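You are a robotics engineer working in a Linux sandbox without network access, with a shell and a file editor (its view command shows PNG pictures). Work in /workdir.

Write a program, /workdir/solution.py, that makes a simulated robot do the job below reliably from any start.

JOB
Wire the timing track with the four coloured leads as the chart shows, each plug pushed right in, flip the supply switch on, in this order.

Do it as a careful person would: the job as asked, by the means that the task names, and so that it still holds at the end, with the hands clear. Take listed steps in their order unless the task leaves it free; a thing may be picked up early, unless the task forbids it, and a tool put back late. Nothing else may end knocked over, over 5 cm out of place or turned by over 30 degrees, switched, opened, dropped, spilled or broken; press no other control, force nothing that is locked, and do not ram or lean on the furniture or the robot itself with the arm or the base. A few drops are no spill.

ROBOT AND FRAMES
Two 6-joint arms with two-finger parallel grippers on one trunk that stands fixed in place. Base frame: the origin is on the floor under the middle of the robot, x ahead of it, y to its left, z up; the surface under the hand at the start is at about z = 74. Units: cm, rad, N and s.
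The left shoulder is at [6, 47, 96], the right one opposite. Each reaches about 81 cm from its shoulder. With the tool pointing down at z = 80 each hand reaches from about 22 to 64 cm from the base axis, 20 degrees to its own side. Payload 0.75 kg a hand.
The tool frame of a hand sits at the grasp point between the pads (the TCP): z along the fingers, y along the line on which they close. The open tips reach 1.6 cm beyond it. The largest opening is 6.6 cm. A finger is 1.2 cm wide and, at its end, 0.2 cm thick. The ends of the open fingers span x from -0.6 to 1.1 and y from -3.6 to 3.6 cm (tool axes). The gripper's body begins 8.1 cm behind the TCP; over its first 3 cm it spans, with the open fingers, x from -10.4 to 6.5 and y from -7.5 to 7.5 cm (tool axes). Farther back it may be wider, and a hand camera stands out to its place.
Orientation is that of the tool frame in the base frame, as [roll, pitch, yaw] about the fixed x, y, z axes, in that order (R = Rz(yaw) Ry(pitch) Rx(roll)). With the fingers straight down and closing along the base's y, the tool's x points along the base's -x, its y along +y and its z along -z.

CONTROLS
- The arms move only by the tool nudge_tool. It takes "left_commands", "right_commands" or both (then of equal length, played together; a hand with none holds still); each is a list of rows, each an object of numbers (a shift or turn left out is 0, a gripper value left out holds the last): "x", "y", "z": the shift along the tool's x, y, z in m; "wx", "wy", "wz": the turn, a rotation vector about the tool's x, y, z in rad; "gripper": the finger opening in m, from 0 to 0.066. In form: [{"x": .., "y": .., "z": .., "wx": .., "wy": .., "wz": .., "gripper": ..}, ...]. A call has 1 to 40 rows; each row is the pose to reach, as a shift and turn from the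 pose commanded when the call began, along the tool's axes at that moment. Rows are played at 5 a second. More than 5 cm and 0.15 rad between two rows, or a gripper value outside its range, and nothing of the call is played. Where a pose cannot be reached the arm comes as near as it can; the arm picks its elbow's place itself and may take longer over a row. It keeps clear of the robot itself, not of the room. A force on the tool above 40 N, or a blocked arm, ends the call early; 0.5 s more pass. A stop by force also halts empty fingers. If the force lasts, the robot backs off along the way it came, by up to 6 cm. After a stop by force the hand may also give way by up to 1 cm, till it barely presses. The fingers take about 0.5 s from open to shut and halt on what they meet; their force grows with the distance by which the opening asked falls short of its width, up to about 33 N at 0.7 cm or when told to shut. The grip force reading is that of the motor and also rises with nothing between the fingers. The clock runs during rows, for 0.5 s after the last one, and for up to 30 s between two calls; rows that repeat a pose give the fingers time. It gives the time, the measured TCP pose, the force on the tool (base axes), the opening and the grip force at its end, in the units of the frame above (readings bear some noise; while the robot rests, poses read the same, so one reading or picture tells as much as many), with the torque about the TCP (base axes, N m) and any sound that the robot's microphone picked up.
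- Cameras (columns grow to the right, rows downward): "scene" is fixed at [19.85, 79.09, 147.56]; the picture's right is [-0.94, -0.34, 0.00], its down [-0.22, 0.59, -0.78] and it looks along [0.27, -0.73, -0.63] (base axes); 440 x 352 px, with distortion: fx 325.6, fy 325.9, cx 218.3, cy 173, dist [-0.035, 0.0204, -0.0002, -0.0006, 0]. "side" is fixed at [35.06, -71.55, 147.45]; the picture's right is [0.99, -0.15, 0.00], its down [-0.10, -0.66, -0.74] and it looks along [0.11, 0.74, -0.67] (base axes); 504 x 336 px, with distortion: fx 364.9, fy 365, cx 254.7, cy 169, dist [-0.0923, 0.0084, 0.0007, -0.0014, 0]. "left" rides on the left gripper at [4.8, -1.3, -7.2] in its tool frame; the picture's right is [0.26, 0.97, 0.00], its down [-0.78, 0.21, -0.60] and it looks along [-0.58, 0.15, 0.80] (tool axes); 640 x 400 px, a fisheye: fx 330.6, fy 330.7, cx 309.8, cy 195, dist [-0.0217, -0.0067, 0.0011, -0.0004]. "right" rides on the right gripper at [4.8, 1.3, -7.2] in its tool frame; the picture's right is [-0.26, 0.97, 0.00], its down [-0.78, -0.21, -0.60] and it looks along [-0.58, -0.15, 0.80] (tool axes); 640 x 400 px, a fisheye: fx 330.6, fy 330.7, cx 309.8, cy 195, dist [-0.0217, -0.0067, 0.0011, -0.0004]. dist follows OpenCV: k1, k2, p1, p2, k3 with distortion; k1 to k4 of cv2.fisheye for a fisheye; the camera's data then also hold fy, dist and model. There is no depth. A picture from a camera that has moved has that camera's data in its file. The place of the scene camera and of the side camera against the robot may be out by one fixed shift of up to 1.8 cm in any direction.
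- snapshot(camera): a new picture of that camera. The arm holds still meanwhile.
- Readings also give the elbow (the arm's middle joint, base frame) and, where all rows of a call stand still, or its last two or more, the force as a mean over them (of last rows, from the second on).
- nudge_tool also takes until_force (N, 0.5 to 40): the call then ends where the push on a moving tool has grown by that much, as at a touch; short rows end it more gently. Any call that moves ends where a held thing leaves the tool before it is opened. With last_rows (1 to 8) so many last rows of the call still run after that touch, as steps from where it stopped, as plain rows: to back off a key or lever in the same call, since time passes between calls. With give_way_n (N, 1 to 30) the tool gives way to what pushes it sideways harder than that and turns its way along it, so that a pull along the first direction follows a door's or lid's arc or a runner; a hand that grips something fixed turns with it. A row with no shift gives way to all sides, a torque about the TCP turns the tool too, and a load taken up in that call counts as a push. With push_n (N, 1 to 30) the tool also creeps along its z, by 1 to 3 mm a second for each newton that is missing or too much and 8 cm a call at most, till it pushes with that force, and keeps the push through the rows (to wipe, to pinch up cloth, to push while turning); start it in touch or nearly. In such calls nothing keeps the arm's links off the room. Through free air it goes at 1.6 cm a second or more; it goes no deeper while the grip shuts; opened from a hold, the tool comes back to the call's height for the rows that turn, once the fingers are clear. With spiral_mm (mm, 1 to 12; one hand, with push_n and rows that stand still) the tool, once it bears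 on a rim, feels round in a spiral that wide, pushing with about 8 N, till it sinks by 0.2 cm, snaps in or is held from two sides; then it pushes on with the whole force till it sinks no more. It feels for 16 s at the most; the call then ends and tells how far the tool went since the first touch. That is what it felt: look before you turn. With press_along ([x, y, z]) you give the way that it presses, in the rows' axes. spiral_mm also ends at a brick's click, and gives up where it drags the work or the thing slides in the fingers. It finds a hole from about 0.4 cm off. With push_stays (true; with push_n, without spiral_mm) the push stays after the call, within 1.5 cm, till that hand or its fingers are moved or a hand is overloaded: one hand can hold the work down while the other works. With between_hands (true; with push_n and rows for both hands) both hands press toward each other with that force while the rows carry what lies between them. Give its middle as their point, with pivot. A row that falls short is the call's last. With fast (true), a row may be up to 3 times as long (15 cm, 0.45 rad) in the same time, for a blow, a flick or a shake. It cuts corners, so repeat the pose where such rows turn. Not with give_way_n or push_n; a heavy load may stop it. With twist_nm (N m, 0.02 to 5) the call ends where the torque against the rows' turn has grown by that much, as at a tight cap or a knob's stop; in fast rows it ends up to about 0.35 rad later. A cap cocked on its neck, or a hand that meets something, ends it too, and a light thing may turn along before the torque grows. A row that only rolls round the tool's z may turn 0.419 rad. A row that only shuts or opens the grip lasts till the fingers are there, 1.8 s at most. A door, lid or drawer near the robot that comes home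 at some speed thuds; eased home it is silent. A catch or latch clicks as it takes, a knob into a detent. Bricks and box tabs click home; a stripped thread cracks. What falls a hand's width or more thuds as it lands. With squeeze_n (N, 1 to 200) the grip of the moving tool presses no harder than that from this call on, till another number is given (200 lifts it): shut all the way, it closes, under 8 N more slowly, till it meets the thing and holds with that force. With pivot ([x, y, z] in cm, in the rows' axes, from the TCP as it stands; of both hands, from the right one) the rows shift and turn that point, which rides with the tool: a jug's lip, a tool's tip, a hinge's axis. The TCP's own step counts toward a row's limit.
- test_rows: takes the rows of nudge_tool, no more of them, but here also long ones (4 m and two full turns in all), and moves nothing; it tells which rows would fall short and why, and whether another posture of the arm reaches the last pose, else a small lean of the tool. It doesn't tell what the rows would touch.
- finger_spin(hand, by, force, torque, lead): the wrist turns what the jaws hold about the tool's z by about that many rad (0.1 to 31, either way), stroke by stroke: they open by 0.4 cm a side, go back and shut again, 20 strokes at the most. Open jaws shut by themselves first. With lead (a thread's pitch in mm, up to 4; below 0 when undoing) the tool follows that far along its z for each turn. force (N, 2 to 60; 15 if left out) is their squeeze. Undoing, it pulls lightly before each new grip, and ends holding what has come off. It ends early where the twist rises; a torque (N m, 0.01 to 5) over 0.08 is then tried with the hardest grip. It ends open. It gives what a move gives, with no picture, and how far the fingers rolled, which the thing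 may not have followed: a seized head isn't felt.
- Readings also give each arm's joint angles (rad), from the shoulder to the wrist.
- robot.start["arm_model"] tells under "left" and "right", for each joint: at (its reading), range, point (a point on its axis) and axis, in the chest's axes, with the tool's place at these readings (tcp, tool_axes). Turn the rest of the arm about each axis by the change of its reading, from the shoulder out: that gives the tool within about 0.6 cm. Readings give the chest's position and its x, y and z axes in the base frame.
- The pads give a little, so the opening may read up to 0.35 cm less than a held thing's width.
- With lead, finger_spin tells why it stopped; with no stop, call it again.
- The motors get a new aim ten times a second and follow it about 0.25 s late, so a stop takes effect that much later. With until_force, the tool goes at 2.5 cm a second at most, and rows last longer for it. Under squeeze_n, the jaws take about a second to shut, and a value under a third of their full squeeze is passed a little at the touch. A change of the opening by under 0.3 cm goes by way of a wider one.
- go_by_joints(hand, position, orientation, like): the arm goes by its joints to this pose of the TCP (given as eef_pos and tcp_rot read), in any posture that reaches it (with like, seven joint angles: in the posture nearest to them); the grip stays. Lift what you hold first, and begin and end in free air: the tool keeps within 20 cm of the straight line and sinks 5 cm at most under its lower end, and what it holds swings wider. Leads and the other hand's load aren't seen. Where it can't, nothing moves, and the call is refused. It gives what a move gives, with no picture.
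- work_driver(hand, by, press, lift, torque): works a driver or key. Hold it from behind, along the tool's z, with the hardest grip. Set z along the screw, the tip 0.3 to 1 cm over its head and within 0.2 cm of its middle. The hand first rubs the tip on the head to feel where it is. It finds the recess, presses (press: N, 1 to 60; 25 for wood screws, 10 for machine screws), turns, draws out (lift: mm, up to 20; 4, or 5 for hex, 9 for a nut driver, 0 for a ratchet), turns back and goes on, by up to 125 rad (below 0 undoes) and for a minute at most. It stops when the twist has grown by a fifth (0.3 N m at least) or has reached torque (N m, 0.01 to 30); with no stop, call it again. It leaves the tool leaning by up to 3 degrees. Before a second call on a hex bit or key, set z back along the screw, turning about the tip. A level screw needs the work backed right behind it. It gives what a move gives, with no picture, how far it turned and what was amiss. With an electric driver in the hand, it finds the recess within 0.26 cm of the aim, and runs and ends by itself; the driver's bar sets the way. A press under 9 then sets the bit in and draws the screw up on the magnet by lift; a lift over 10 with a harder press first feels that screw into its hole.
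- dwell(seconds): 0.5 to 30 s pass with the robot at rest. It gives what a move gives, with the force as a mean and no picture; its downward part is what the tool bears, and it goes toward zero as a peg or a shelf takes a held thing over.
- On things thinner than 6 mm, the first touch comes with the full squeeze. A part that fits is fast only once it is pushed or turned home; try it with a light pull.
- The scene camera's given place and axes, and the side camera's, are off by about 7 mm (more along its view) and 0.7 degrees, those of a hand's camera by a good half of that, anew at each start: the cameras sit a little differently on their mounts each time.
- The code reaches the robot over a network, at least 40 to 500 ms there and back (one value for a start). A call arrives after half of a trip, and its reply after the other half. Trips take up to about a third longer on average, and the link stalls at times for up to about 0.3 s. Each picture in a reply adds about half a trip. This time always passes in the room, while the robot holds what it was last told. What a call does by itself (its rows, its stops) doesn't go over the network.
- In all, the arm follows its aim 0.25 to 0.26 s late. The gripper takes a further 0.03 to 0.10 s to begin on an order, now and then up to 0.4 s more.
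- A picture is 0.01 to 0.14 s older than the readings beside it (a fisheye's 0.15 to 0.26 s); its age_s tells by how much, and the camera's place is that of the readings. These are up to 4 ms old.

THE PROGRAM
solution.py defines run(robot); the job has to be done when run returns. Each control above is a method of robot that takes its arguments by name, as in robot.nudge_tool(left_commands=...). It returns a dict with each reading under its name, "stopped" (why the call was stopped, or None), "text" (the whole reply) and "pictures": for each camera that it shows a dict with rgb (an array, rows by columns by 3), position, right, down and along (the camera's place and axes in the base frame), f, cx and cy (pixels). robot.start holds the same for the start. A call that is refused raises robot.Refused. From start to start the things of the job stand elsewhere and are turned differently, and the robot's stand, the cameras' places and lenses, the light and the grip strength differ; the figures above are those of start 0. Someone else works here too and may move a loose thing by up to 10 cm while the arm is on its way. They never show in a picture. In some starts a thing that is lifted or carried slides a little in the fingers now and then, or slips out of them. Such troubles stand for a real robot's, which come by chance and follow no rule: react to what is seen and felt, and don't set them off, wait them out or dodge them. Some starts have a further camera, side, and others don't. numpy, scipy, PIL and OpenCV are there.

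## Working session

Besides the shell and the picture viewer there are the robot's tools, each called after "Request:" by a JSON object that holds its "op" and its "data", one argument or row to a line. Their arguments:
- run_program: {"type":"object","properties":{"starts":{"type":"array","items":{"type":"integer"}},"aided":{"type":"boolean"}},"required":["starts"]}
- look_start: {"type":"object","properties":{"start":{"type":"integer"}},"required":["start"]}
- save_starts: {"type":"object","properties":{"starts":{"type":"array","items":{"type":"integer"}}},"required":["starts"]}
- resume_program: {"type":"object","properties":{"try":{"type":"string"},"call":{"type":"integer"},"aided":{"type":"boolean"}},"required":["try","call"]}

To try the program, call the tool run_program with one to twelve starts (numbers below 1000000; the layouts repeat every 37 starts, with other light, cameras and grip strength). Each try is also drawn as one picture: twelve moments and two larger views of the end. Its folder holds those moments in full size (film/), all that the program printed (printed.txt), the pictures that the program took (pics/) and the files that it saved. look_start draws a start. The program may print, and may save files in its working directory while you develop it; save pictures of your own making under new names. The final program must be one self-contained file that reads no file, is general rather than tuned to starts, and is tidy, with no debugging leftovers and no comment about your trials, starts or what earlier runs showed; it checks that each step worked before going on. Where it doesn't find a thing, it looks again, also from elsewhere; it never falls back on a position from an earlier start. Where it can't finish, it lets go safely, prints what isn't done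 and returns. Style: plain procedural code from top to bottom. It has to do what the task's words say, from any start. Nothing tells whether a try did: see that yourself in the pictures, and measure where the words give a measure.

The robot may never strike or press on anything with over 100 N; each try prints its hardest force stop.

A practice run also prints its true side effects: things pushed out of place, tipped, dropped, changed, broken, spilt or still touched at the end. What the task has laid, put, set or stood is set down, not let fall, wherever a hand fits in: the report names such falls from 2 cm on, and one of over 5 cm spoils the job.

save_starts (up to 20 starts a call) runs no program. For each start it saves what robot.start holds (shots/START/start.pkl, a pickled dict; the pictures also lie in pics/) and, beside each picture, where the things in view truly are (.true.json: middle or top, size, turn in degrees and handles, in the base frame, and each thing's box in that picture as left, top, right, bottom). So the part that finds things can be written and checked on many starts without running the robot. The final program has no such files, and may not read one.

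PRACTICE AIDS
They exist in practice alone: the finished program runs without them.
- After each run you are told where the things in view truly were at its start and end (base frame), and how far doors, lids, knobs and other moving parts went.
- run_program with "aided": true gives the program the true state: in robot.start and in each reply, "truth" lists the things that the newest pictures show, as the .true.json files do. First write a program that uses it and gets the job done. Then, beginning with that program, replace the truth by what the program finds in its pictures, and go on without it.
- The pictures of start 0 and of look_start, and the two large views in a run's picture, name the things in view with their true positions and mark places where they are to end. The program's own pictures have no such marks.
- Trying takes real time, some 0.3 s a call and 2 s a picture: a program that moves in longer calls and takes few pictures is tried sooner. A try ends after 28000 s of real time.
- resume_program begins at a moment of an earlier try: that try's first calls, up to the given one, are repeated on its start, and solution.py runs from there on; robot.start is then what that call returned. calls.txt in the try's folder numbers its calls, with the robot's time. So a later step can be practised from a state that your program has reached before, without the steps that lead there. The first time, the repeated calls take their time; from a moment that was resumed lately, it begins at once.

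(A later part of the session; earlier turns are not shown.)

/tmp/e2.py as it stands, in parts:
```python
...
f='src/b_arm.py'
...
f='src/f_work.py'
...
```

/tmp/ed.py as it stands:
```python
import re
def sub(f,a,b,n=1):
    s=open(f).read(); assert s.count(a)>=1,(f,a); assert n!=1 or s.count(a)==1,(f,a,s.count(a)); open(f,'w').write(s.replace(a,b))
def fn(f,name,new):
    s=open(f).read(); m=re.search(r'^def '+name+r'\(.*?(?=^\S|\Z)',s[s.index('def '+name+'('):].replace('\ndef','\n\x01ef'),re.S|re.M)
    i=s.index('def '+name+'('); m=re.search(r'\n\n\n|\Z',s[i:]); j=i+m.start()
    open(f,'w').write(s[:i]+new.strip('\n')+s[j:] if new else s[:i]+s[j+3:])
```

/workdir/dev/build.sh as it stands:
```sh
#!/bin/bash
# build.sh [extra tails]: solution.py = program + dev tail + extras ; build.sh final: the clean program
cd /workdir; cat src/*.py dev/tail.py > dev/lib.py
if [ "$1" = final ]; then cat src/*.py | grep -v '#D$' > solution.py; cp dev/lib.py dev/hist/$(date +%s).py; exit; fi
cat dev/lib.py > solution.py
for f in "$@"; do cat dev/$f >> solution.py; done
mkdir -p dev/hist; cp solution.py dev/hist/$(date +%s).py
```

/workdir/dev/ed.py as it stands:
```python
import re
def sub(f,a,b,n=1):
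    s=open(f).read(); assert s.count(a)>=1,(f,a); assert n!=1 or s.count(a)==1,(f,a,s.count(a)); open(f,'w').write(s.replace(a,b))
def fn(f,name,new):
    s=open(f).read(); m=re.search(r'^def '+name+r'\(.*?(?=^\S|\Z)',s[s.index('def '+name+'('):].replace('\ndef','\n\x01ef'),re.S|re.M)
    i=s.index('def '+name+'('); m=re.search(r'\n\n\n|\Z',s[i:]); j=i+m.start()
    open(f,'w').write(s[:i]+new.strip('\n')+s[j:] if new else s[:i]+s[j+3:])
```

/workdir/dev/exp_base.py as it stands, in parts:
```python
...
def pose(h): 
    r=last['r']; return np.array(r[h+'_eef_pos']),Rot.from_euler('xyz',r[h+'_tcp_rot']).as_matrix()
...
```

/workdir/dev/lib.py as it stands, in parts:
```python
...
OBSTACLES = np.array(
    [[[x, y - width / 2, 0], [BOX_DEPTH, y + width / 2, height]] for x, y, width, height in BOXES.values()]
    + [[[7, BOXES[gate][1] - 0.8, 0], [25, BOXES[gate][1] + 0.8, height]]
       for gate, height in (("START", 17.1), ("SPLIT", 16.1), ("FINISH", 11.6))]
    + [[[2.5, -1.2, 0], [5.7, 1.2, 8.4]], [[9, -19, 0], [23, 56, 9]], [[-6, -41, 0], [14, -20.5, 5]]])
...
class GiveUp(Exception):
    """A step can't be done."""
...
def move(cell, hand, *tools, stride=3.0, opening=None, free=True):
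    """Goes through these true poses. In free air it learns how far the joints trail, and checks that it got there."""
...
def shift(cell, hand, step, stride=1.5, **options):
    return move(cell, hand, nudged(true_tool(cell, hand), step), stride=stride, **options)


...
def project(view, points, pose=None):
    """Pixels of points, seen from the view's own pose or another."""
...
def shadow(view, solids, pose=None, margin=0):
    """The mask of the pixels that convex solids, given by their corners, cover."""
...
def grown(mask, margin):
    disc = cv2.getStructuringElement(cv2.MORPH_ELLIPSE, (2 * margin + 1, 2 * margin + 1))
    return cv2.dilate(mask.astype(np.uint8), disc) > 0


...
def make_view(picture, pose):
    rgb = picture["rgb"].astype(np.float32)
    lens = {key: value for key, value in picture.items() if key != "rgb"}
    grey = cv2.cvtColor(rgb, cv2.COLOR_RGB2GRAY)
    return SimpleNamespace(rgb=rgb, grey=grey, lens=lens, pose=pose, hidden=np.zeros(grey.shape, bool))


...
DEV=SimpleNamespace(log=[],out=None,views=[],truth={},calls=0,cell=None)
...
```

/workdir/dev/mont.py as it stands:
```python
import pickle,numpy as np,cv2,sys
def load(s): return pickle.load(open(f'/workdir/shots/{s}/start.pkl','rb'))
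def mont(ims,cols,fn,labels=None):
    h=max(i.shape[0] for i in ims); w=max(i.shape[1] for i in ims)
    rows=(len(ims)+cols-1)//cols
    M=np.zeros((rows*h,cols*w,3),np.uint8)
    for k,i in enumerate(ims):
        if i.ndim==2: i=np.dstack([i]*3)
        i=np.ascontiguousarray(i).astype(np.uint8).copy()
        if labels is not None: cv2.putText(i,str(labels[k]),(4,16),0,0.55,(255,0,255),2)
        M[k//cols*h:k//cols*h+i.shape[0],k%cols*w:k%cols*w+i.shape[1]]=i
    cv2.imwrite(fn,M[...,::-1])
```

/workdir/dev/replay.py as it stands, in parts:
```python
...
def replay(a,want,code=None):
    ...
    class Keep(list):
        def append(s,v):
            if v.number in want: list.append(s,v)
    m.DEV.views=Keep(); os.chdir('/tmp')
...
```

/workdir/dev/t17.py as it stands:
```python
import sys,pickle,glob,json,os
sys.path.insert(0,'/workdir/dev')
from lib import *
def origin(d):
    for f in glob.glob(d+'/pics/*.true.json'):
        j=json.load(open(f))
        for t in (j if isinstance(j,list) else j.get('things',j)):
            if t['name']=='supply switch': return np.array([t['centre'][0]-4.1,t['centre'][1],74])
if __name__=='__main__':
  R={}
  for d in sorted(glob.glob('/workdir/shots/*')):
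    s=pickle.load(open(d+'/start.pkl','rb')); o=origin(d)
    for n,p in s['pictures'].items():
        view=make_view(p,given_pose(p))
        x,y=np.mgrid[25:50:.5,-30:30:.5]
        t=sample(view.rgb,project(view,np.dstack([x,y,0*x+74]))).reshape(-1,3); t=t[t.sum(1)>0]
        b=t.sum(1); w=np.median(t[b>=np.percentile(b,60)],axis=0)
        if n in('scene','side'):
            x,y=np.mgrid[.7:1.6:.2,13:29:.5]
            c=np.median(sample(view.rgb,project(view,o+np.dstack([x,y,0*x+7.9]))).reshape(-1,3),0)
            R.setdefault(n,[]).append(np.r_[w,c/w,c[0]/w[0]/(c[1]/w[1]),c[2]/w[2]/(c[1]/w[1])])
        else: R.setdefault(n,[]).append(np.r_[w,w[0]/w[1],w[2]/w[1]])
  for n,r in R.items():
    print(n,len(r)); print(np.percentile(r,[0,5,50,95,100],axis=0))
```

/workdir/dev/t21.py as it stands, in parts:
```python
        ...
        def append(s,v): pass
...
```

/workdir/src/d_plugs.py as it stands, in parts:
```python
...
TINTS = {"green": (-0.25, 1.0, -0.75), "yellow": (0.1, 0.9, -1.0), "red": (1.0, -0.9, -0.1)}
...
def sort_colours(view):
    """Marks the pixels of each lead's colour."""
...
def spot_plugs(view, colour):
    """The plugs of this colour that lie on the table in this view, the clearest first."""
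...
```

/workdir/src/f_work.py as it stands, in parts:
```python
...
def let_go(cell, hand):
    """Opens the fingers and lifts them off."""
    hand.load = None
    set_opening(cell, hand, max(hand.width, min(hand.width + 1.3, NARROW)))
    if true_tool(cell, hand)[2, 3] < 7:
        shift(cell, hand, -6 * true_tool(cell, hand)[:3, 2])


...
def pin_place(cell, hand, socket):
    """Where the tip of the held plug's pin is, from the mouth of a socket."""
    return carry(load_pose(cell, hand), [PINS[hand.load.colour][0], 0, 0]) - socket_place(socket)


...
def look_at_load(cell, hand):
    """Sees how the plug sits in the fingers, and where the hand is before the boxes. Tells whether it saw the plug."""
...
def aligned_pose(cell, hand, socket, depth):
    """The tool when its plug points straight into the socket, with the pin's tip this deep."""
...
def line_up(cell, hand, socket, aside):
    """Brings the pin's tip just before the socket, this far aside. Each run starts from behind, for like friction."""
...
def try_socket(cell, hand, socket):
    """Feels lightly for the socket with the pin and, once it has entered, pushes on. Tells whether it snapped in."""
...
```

```bash
cd /workdir; dev/tr 034_start238 203 236; dev/tr 034_start238 285 305 'load|line|RESULT'; GAIN=1.6 python3 dev/replay.py 034_start238 212,214,221,294,296 "200,100,260,200,2.4" 2>&1 | tail -3
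```

```text
203 loc 0 [] [0. 0. 0.] [0. 0. 0.]
203 plug yellow [-26.25 45.68 0.59] ypr [91.6 0. -0.] 1.20 crowd 0.00
203 plug yellow [-23.85 -7.15 0.59] ypr [-88.2 -0.1 4.1] 1.20 crowd 0.00
203 plug black [-15.05 1.37 0.59] ypr [-105.4 0. 1.4] 1.19 crowd 0.00
203 plug black [-14.45 54.1 0.59] ypr [96.2 -0.1 -4.4] 1.16 crowd 0.00
203 STEP DC OUT plug_in right [0.35 0. 0. 2.7 0.] DC OUT 0.0
204 mv l 6 tip [-13.55 47.46 28.7] yaw -15 err [-0.07 0.09 -0.13] F [2. -2. 4.] w 6.57 
205 mv r 24 tip [-13.9 6.32 6.26] yaw -105 err [-0.16 0.17 -0.21] F [-8. -12. 1.] w 2.69 
206 loc 10 ['DC OUT'] [-0.17 -0.07 0.03] [-0.5 0.3 -0.1]
206 sight [-14.59 3.18 0.59] ypr [-105.3 0.7 1.4]
207 mv r 4 tip [-14.83 3.18 1.8] yaw -105 err [-0.25 -0. -0.18] F [7. 10. -4.] w 2.69 
208 loc 0 [] [0. 0. 0.] [0. 0. 0.]
208 match 0.84
208 sight [-14.53 3.16 0.62] ypr [-105.3 1.1 0.1]
209 mv r 5 tip [-14.63 3.36 0.22] yaw -106 err [-0.1 0.2 0.29] F [-10. -10. 7.] w 2.66 
210 loc 0 [] [0. 0. 0.] [0. 0. 0.]
210 match 0.81
210 sight [-14.51 3.15 0.6] ypr [-105.3 0.9 -2.9]
210 miss [-0.17 -0.17 0.02]
211 mv r 5 tip [-14.62 3.4 0.23] yaw -106 err [0.01 0.04 0.01] F [1. 1. -1.] w 1.15 
212 mv r 34 tip [-5.86 -0.02 5.13] yaw -0 err [-0.13 -0.05 0.04] F [-7. -7. 2.] w 1.15 
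213 loc 13 ['DC IN'] [0.05 0.04 -0.03] [-0.1 -0.1 0.1]
213 load [1.27 0.06 -1.47] ypr [-0.2 24.4 -16.2] 0.86 at [-4.19 0.08 5.78] ypr [-0.2 4.4 -15.9]
214 mv r 6 tip [-3.64 0.16 3.26] yaw 0 err [-0.01 0.21 0.07] F [-5. -6. 4.] w 1.15 
215 loc 10 ['DC IN', 'DC OUT'] [-0. -0. -0.01] [-0. 0.1 0.1]
215 load [1.24 0.08 -1.42] ypr [-0.3 24.9 -16.6] 0.86 at [-2.12 0.24 4.09] ypr [0.1 0.5 -16.]
216 mv r 6 tip [-2.74 0.01 3.21] yaw 0 err [-0.08 0.08 0.06] F [-7. -7. 3.] w 1.15 
216 line [-0. 0.09 0.07]
217 mv r 8 tip [-2.44 -0.04 3.21] yaw 1 err [0.25 0.07 0.07] F [-13. -9. 6.] w 1.15 {'push_n': 5} 
218 mv r 0 tip [-2.45 -0.04 3.24] yaw 1 err [0.24 0.07 0.1] F [3. 4. -2.] w 1.15 BY JOINTS 
218 RESULT DC OUT right [-0.28 0.09 0.07] [0.03 0.06 0.03] [0.02 0.06 0.06] False
219 mv r 4 tip [-3.29 0.05 3.67] yaw 0 err [0.28 0.08 0.43] F [8. 6. -4.] w 1.15 
220 mv r 3 tip [-3.24 0.07 3.6] yaw 0 err [0.32 0.15 0.44] F [0. -0. 3.] w 1.15 
221 loc 9 ['DC IN'] [-0.01 0. -0.] [0. -0. -0.]
221 load [1.21 0.08 -1.38] ypr [-0.3 25.5 -17.3] 0.86 at [-1.79 0.16 4.48] ypr [0.2 0.2 -16.6]
222 mv r 7 tip [-2.64 0.16 3.4] yaw 0 err [-0.03 0.21 0.29] F [-8. -4. 3.] w 1.15 
222 line [-0. 0.22 0.29]
223 mv r 8 tip [-2.55 -0.06 3.24] yaw 0 err [0.05 0.1 0.3] F [-8. -5. 3.] w 1.15 
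223 line [-0. 0. 0.15]
224 mv r 8 tip [-2.53 -0.05 3.23] yaw -0 err [0.08 0.11 0.39] F [-10. -8. 4.] w 1.15 
224 line [-0. -0.01 0.14]
225 mv r 8 tip [-2.58 -0.05 3.2] yaw -0 err [0.03 0.09 0.45] F [-9. -6. 4.] w 1.15 
225 line [-0. -0.01 0.11]
226 mv r 8 tip [-2.42 -0.02 3.2] yaw -0 err [0.19 0.14 0.45] F [-13. -9. 5.] w 1.15 {'push_n': 5} 
227 mv r 0 tip [-2.43 -0.01 3.22] yaw -0 err [0.18 0.15 0.47] F [1. 1. -4.] w 1.15 BY JOINTS 
227 RESULT DC OUT right [-0.17 0.03 0.11] [-0.02 0.06 0.09] [-0.02 0.06 0.12] False
228 mv r 4 tip [-3.18 0.12 3.66] yaw -0 err [0.31 0.13 0.44] F [9. 6. -5.] w 1.15 
229 mv r 3 tip [-3.31 0.01 3.44] yaw -1 err [0.19 0.06 0.31] F [-0. -0. 3.] w 1.15 
230 loc 9 ['DC IN'] [-0.02 0.03 -0.01] [-0. 0. 0.]
230 load [1.18 0.08 -1.42] ypr [-0.5 27.1 -17.4] 0.85 at [-1.88 0.09 4.28] ypr [-0.2 1.1 -15.]
231 mv r 6 tip [-2.59 -0.03 3.33] yaw -0 err [-0.01 0.13 0.2] F [-8. -6. 1.] w 1.15 
231 line [-0. 0.15 0.21]
232 mv r 7 tip [-2.64 -0.02 3.25] yaw -0 err [-0.07 0.22 0.24] F [-9. -6. 3.] w 1.15 
232 line [-0. 0.16 0.14]
233 mv r 7 tip [-2.6 -0.02 3.23] yaw -0 err [-0.04 0.31 0.3] F [-9. -6. 3.] w 1.15 
233 line [-0. 0.16 0.12]
234 mv r 8 tip [-2.6 -0.05 3.19] yaw 0 err [-0.02 0.37 0.35] F [-8. -5. 2.] w 1.16 
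234 line [-0. 0.13 0.08]
235 mv r 8 tip [-2.43 -0.05 3.2] yaw 0 err [0.16 0.39 0.36] F [-12. -7. 4.] w 1.15 {'push_n': 5} 
236 mv r 0 tip [-2.43 -0.05 3.21] yaw 1 err [0.16 0.39 0.37] F [2. 3. -1.] w 1.15 BY JOINTS 
236 RESULT DC OUT right [-0.23 0.03 0.08] [-0.06 0.05 0.07] [-0.06 0.06 0.09] False
296 load [1.19 -0.03 -1.93] ypr [-0.2 22.3 1.6] 0.82 at [-3.76 0.13 5.41] ypr [-0.2 2.2 1.9]
298 load [1.21 -0.04 -1.97] ypr [-0.3 22.4 2.2] 0.86 at [-1.93 0.25 4.16] ypr [0.1 -0.1 2.3]
299 line [-0. 0.15 0.12]
300 line [-0. -0.05 0.07]
303 RESULT DC OUT right [-0.2 -0.05 0.07] [0.5 -0.07 -0.14] [1.17 -0.05 -0.11] True
```

View /workdir/view/a.png

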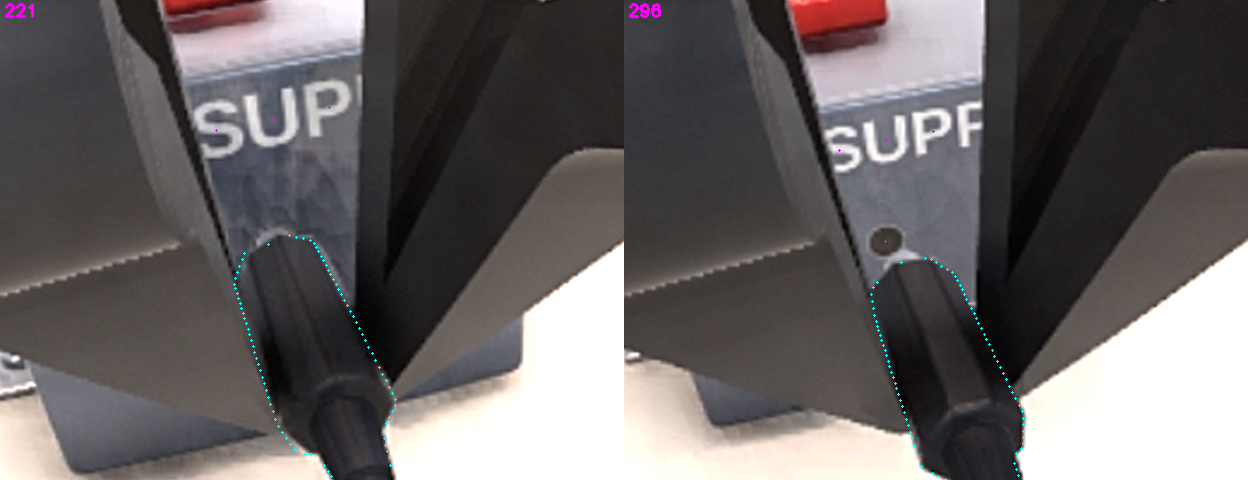

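```bash
cd /workdir/src; python3 - <<'E'
import sys; sys.path.insert(0,'/workdir/dev')
from ed import *
fn('f_work.py','seat','''def next_aim(failures):
    """How far aside of where it's seen a socket most likely is, if the pin didn't enter at these places."""
    places = np.mgrid[0:1, -0.4:0.41:0.05, -0.4:0.41:0.05].reshape(3, -1).T
    odds = np.exp(-(norm(places, axis=1) / 0.21) ** 2)
    for failure in failures:
        odds *= 1 - 0.8 * np.exp(-(norm((places - failure)[:, 1:], axis=1) / 0.18) ** 2)
    return places[odds.argmax()]


def seat(cell, hand, socket):
    """Brings the plug that the hand holds before a socket home, and lets go of it."""
    cell.unchecked.append(socket)
    failures = []
    while len(failures) < 6:
        move(cell, hand, aligned_pose(cell, hand, socket, -1.1), stride=0.6)
        if not look_at_load(cell, hand) and failures:
            break
        line_up(cell, hand, socket, next_aim(failures))
        if try_socket(cell, hand, socket):
            cell.seated[socket] = hand.load.colour
            return let_go(cell, hand)
        failures.append(pin_place(cell, hand, socket))
        shift(cell, hand, [-1.8 * failures[-1][0] - 1.1, 0, 0], 0.4, free=False)
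    raise GiveUp(f"the plug doesn't go into {socket}")
''')
E
cd /workdir; dev/tr 034_start232 330 410 | grep -v ' loc ' | cut -c1-150
```

```text
330 mv l 21 tip [-3.47 51.16 9.08] yaw 0 err [-0.11 0.15 -0.1] F [-9. 1. 0.] w 4.04 
331 gap START -0.05 1.00 0.98
332 mv l 8 tip [-19.99 47.14 28.91] yaw -15 err [-0.06 0.16 -0.1] F [-0. 0. -5.] w 6.59 
333 mv r 8 tip [-3.41 -14.43 8.91] yaw -0 err [-0.05 0.07 -0.27] F [-7. -4. 3.] w 4.00 
334 gap FINISH -0.03 1.00 1.00
335 mv r 8 tip [-19.89 -20.69 28.84] yaw 15 err [-0.21 0.37 -0.24] F [-1. 0. -4.] w 6.60 
336 mv l 9 tip [-4.94 28.09 9.1] yaw 0 err [-0.09 -0.12 -0.06] F [-9. 9. 0.] w 4.01 
337 gap 1 0.02 0.95 0.95
338 mv l 9 tip [-19.83 46.83 28.98] yaw -15 err [0.1 -0.09 -0.14] F [-0. -1. -4.] w 6.60 
339 mv r 10 tip [-4.41 0.06 9.05] yaw 0 err [0.44 0.07 -0.13] F [-9. -8. 2.] w 4.01 
340 mv r 0 tip [-4.41 0.08 9.09] yaw 0 err [0.44 0.09 -0.09] F [4. 5. -2.] w 4.01 BY JOINTS 
341 mv r 2 tip [-4.6 -0.23 9.56] yaw -0 err [0.24 -0.23 0.37] F [11. 8. -2.] w 4.01 
342 gap DC OUT 0.10 0.18 0.22
343 mv r 2 tip [-4.68 -2.23 9.54] yaw -0 err [0.17 -0.23 0.35] F [10. 9. -2.] w 4.01 
344 gap DC OUT -0.46 0.11 0.21
345 mv r 2 tip [-4.85 0.85 9.53] yaw 0 err [0.01 -0.14 0.34] F [-9. -8. 1.] w 4.01 
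346 gap DC OUT 0.87 0.12 0.35
347 mv r 10 tip [-19.78 -21.06 29.21] yaw 15 err [-0.06 -0.01 0.1] F [-0. 1. -4.] w 6.61 
348 mv l 10 tip [-4.92 24.15 9.17] yaw 3 err [-0.06 0.03 0.04] F [-9. 9. 2.] w 4.03 
349 gap 2 -0.05 0.98 0.98
350 mv l 6 tip [-4.61 16.66 8.5] yaw 11 err [0.19 0.14 0.1] F [2. -2. 4.] w 4.03 
351 gap DC IN 0.41 0.91 0.80
352 mv l 8 tip [-2.27 13.79 3.55] yaw 11 err [-0.06 0.22 -0.07] F [-10. 10. 3.] w 2.70 
353 mv l 5 tip [-2.38 13.6 3.6] yaw 11 err [-0.11 -0.19 0.05] F [4. -3. 0.] w 1.10 
354 mv l 3 tip [-1.89 13.6 3.58] yaw 6 err [0.44 -0.29 0.17] F [-9. 9. 3.] w 1.10 {'push_n': 12, 'spiral_mm': 1} stopped in row 3 (left hand): the for
355 mv l 0 tip [-1.9 13.62 3.57] yaw 6 err [0.43 -0.28 0.17] F [2. -1. -2.] w 1.10 BY JOINTS 
356 mv l 5 tip [-1.98 13.71 3.48] yaw 6 err [-0.08 0.09 -0.09] F [-3. 2. -1.] w 2.39 
357 mv l 6 tip [-3.73 16.68 8.73] yaw 5 err [-0.19 -0. 0.27] F [12. -9. -5.] w 2.39 
358 mv l 3 tip [-4.79 18.48 8.74] yaw 11 err [0.06 -0.06 0.33] F [11. -7. -4.] w 3.99 
359 gap DC IN -0.02 0.96 0.95
360 mv l 7 tip [-3.33 39.7 9.19] yaw 0 err [0.01 0.17 0.03] F [10. -4. -3.] w 3.99 
361 gap SPLIT -0.04 1.00 1.00
362 mv l 8 tip [-16.63 33.95 31.32] yaw -15 err [-0.07 -0.07 -0.64] F [-4. 3. -6.] w 6.60 
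364 mv l 4 tip [-25.83 33.81 31.92] yaw -15 err [0.18 -0.19 -0.07] F [8. -6. 3.] w 6.60 
366 mv r 6 tip [-16.44 -2.03 31.52] yaw 15 err [0.07 -0.02 -0.48] F [-8. -9. -6.] w 6.61 
368 mv r 4 tip [-26.09 -1.99 31.67] yaw 15 err [-0.08 0.02 -0.33] F [8. 9. 4.] w 6.61 
369 plug yellow [-23.6 -1.42 0.6] ypr [-95.2 -0.1 1.] 1.19 crowd 0.00
369 plug black [-0.49 -3.65 0.59] ypr [-68.7 0.1 0.7] 0.98 crowd 0.00
369 STEP DC OUT pull_clear right [-3.16 3.74 0.2] ypr [-60.1 0. 0.] [0.1 0.25 0. 1.6 0.08] [-19.16 -4.26 0.2] ypr [-60.1 0. 0.]
370 mv l 5 tip [-19.82 46.94 29.] yaw -15 err [0.12 -0.03 -0.09] F [8. -4. 4.] w 6.60 
371 mv r 16 tip [-5.37 3.88 6.6] yaw -62 err [-0.12 -0.29 -0.31] F [-9. -9. 2.] w 2.70 
372 sight [-3.11 3.77 0.2] ypr [-56. 0. 0.]
373 mv r 4 tip [-3.11 3.73 2.01] yaw -58 err [-0.14 -0.07 -0.06] F [-11. -9. 2.] w 1.61 
374 sight [-3.09 3.78 0.2] ypr [-56.9 0. 0.]
375 mv r 5 tip [-2.94 3.72 0.34] yaw -58 err [0.01 -0.06 0.34] F [-10. -8. 8.] w 1.63 
376 sight [-3.1 3.77 0.2] ypr [-56.3 0. 0.]
376 miss [0.08 -0.02 0.08]
377 mv r 4 tip [-2.83 3.75 0.22] yaw -58 err [0.1 0.05 0.33] F [-8. -6. 8.] w 0.71 
378 mv r 5 tip [-2.8 3.7 0.23] yaw -58 err [0.03 -0.04 0.01] F [4. 2. 0.] w 0.21 
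379 mv r 14 tip [-16.51 -2.75 2.53] yaw -63 err [2.43 1.41 1.66] F [19. 15. 2.] w 0.16 
380 mv r 0 tip [-15.72 -2.19 3.1] yaw -63 err [3.19 1.95 2.2] F [4. 3. -4.] w 0.22 BY JOINTS 
380 SETBACK the right hand is held back
381 mv r 11 tip [-2.84 3.49 1.44] yaw -58 err [0.01 -0.26 -0.27] F [-10. -9. 3.] w 0.24 
382 mv r 4 tip [-2.6 3.69 0.2] yaw -58 err [0.22 -0.05 0.22] F [0. -1. 3.] w 0.24 
383 mv r 2 tip [-2.6 3.71 0.18] yaw -58 err [0.22 -0.04 0.45] F [-0. -2. 6.] w 0.25 
384 mv r 5 tip [-2.5 3.86 0.39] yaw -58 err [0.1 0.15 0.21] F [3. 5. -2.] w 1.51 
385 mv r 5 tip [-3.92 3.38 6.53] yaw -58 err [0.18 -0.14 0.36] F [12. 9. -3.] w 1.51 
386 mv r 23 tip [-16.3 -2.2 32.42] yaw 15 err [0.19 -0.22 0.41] F [-0. 0. -4.] w 6.58 
388 mv r 4 tip [-25.87 -2.04 31.92] yaw 15 err [0.12 -0.03 -0.08] F [8. 8. 3.] w 6.58 
390 mv l 5 tip [-16.54 33.98 32.04] yaw -15 err [-0.04 -0.02 0.04] F [-9. 8. -7.] w 6.60 
392 mv l 4 tip [-25.76 33.84 32.06] yaw -15 err [0.24 -0.15 0.06] F [9. -6. 3.] w 6.60 
393 plug yellow [-23.62 -1.51 0.59] ypr [-95.5 -0.1 1.1] 1.19 crowd 0.00
393 STEP DC OUT pull_clear left [-16.9 12.89 0.2] ypr [177.3 0. 0.] [0.1 0. 0. 2. 0.08] [-26.9 32.89 0.2] ypr [177.3 0. 0.]
394 mv r 7 tip [-19.39 -21.05 29.27] yaw 15 err [0.32 -0.01 0.19] F [8. 3. 3.] w 6.58 
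395 mv r 0 tip [-19.41 -21.11 29.27] yaw 15 err [0.29 -0.06 0.19] F [-1. -1. -4.] w 6.58 BY JOINTS 
396 mv r 2 tip [-19.72 -20.89 29.18] yaw 15 err [-0.02 0.14 0.1] F [7. 3. 3.] w 6.58 
397 mv l 40 tip [-16.57 15.51 9.91] yaw -163 err [-1.18 2.55 2.9] F [-10. 14. 0.] w 2.70 
398 mv l 7 tip [-15.31 12.9 6.93] yaw 177 err [0.17 0.07 -0.01] F [-14. 17. 1.] w 2.70 
399 sight [-16.91 12.59 0.2] ypr [178.2 0. 0.]
400 mv l 4 tip [-17.03 12.53 1.92] yaw 178 err [-0.04 -0.05 0.06] F [1. -1. 2.] w 1.98 
401 sight [-16.91 12.64 0.2] ypr [178.3 0. 0.]
402 mv l 5 tip [-16.83 12.55 0.14] yaw 178 err [0.15 -0.08 0.32] F [-6. 7. 4.] w 1.98 
403 sight [-16.91 12.6 0.2] ypr [178.2 0. 0.]
403 miss [-0.15 0.05 0.08]
404 mv l 5 tip [-16.9 12.61 0.16] yaw 178 err [-0.07 0.05 0.02] F [-6. 8. -0.] w 0.21 
405 mv l 17 tip [-26.97 32.78 0.57] yaw 177 err [0.01 -0.1 0.01] F [-1. 0. 2.] w 0.20 ['heard: pop']
406 mv l 5 tip [-26.96 32.77 0.55] yaw 177 err [0.01 -0.01 -0.02] F [0. 0. -1.] w 1.52 
407 mv l 6 tip [-26.39 32.85 6.39] yaw 177 err [-0.01 0.08 -0.13] F [-2. 0. -6.] w 1.52 
408 mv l 30 tip [-3.43 50.87 9.25] yaw 0 err [-0.07 -0.12 0.07] F [-8. 2. 1.] w 4.01 
409 gap START -0.06 1.00 0.98
410 mv l 8 tip [-19.88 47.3 28.99] yaw -15 err [0.07 0.29 -0.05] F [-1. 0. -5.] w 6.58 
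```

```bash
cd /workdir; python3 dev/replay.py 034_start232 367,372,376,387,389,399 2>&1 | tail -3
```

```text
(no output)
```

View /workdir/view/a.png

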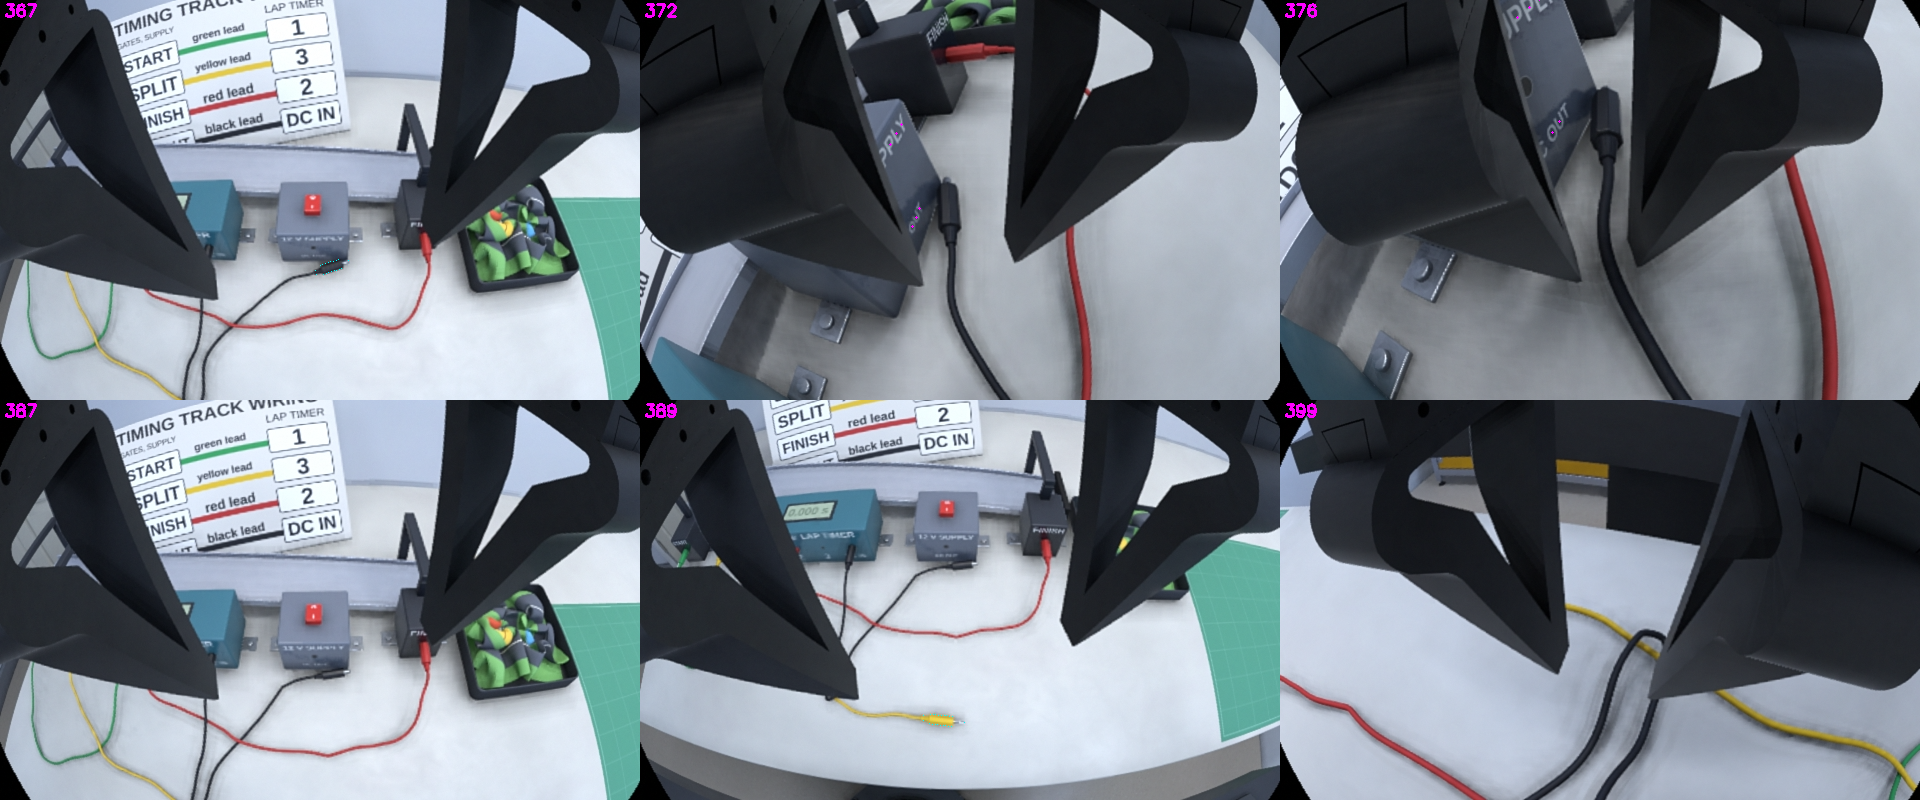

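```bash
cd /workdir; dev/build.sh; cd dev; cat > t22.py <<'E'
import sys; sys.path.insert(0,'/workdir/dev')
import replay as R, pickle
m=R.replay(sys.argv[1],{int(x) for x in sys.argv[2].split(',')})
pickle.dump([vars(v) for v in m.DEV.views],open('/tmp/views.pkl','wb'))
E
python3 t22.py 034_start232 367,369,387,389; cat > t23.py <<'E'
from t17 import *
V=[SimpleNamespace(**v) for v in pickle.load(open('/tmp/views.pkl','rb'))]; ims=[]
for v in V:
    print(v.number,[(p.pose[:2,3],p.clarity) for p in spot_plugs(v,'black')],[f[2] for f in v.fits if f[0]=='black'])
    c=project(v,eval(sys.argv[1])).astype(int); r=v.rgb.copy(); r[v.colours['black']]=r[v.colours['black']]*.6+[100,0,100]
    w=np.s_[max(c[1]-30,0):max(c[1]-30,0)+60,c[0]-40:c[0]+40]
    ims.append(cv2.resize(np.vstack([v.rgb[w][::-1,::-1],r[w][::-1,::-1]]),None,fx=5,fy=5,interpolation=0))
cv2.imwrite('/workdir/view/a.png',np.hstack(ims)[...,::-1])
E
python3 t23.py "[-1,-2,.6]"
```

```text
367 [(array([-0.49, -3.65]), np.float64(0.9823540263705783))] [np.float64(0.9444444444444444), np.float64(0.9444444444444444)]
369 [(array([-0.66, -3.63]), np.float64(0.9747965812683106))] [np.float64(0.875), np.float64(0.875)]
387 [] []
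389 [] [][ WARN:0@0.361] global loadsave.cpp:1063 imwrite_ Unsupported depth image for selected encoder is fallbacked to CV_8U.
```

View /workdir/view/a.png

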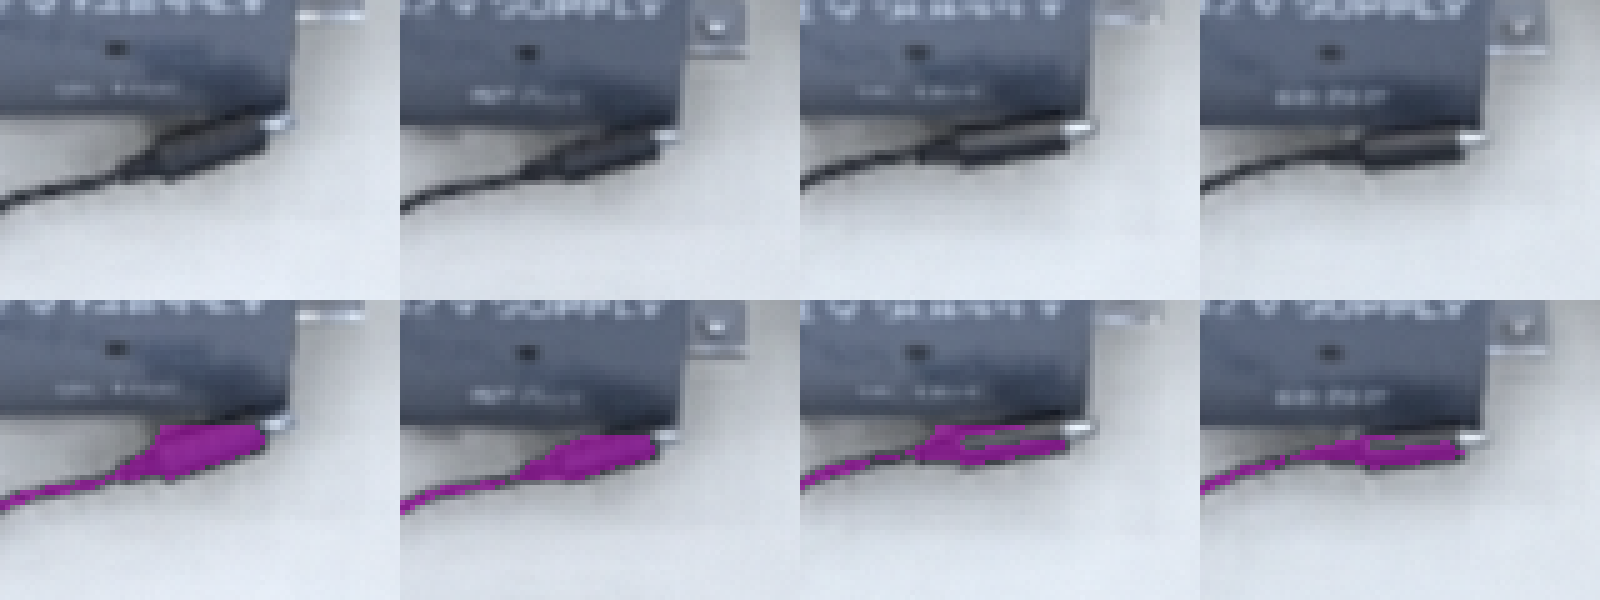

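```bash
cd /workdir/dev; cat > t24.py <<'E'
"""collects the survey views of runs"""
import sys; sys.path.insert(0,'/workdir/dev')
import replay as R, pickle, glob, os, numpy as np
os.makedirs('/tmp/sv',exist_ok=True)
for d in sorted(glob.glob('/workdir/runs/'+sys.argv[1]+'*')):
    r=d.split('/')[-1]; m=R.replay(r,set(range(330)))
    pickle.dump([dict(rgb=v.rgb.astype(np.uint8),lens=v.lens,pose=v.pose,hidden=v.hidden,near_finger=v.near_finger,number=v.number) for v in m.DEV.views if v.pose[2,3]>30],open(f'/tmp/sv/{r}.pkl','wb'))
    del m
E
(timeout 570 python3 t24.py 034 > /tmp/o1 2>&1 &) ; timeout 570 python3 t24.py 031; ls /tmp/sv | wc -l
```

```text
2
```

```bash
cd /workdir/dev; cat /tmp/o1; ls -la /tmp/sv; ps aux --sort=-%cpu | head -5 | cut -c1-160; free -m; env | grep -i thread
```

```text
total 105080
drwxr-xr-x 2 agent agent     4096 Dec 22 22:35 .
drwxrwxrwt 5 root  root      4096 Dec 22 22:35 ..
-rw-r--r-- 1 agent agent 56352357 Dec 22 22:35 031_start150.pkl
-rw-r--r-- 1 agent agent 51229432 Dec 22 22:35 034_start222.pkl
USER       PID %CPU %MEM    VSZ   RSS TTY      STAT START   TIME COMMAND
root        51  1.5  0.0      0     0 ?        S    15:26   6:47 [kswapd0]
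root         1  0.3  0.3  66956 14412 ?        S<Ll 15:26   1:29 /process_api --firecracker-init --addr 0.0.0.0:2024 --max-ws-buffer-size 32768 --block-local-co
root      9285  0.2  0.0      0     0 ?        I    22:44   0:00 [kworker/1:1-virtio_vsock]
               total        used        free      shared  buff/cache   available
Mem:            3984         389        3478          13         346        3595
Swap:              0           0           0
```

```bash
cd /workdir/dev; sed -i 's/            if v.number in want: list.append(s,v)/            if v.number in want and v.pose[2,3]>float(os.environ.get("HIGH",0)): list.append(s,v)/' replay.py; sed -i 's/range(330)/range(260)/' t24.py; rm /tmp/sv/*; time (ls /workdir/runs | grep -E '^03[14]' | HIGH=30 timeout 560 xargs -P1 -n1 python3 t24.py); ls /tmp/sv | wc -l
```

```text
Stopped, as the left arm doesn't reach that far. Not done: plug the green lead into START, plug the yellow lead into SPLIT, plug the green lead into 1, plug the red lead into 2, plug the yellow lead into 3, plug the black lead into DC IN, plug the black lead into DC OUT, plug the red lead into FINISH, switch the supply on.
22
real	9m20.012s
user	9m8.034s
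sys	0m10.285s
```

```bash
cd /workdir/dev; cat > t25.py <<'E'
from t17 import *
def variant(view,mode):
    red, green, blue = np.moveaxis(cv2.GaussianBlur(view.balanced, (0, 0), 0.7), -1, 0)
    top = np.maximum(np.maximum(red, green), blue)
    tinted=np.any([view.colours[n] for n in TINTS],0)
    height = max(view.pose[2, 3], 5)
    surroundings = np.ones((int(2.5 * view.lens["f"] / height) | 1,) * 2)
    dark = top < (0.47 + 0.0025 * height) * np.clip(cv2.morphologyEx(top, cv2.MORPH_CLOSE, surroundings), 0.6, 1)
    if mode==0:
        patches = ndimage.label(~dark)[0]
        glints = (np.bincount(patches.ravel())[patches] < surroundings.size / 5) & (top < 0.75)
    else:
        m=round(mode*view.lens['f']/height)
        glints = ~grown(~grown(dark & ~tinted,m),m) & (top<.75)
    near = [box for box in OBSTACLES if (box.mean(0) - view.pose[:3, 3]) @ view.pose[:3, 2] > 0]
    view.colours["black"] = ~tinted & (dark | glints) & ~shadow(view, [np.array(list(product(*box.T))) for box in near])
tot=Counter()
for f in sorted(glob.glob('/tmp/sv/*')):
    try: V=pickle.load(open(f,'rb'))
    except Exception: continue
    for d in V[::1]:
        v=make_view(dict(d['lens'],rgb=d['rgb']),d['pose']); v.hidden=d['hidden']; v.near_finger=d['near_finger']; sort_colours(v); r=[]
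        for mode in (0,.35):
            variant(v,mode); r.append(spot_plugs(v,'black')); tot[mode]+=len(r[-1]); tot[mode,'c']+=sum(p.clarity for p in r[-1])
        if len(r[0])!=len(r[1]): print(f[8:-4],d['number'],*[[(*p.pose[:2,3].round().tolist(),round(float(p.clarity),2)) for p in q] for q in r],flush=True)
print(tot)
E
timeout 570 python3 t25.py
```

```text
Counter({(0.35, 'c'): np.float64(604.1193032560491), (0, 'c'): np.float64(603.5623304872123), 0: 532, 0.35: 532})
```

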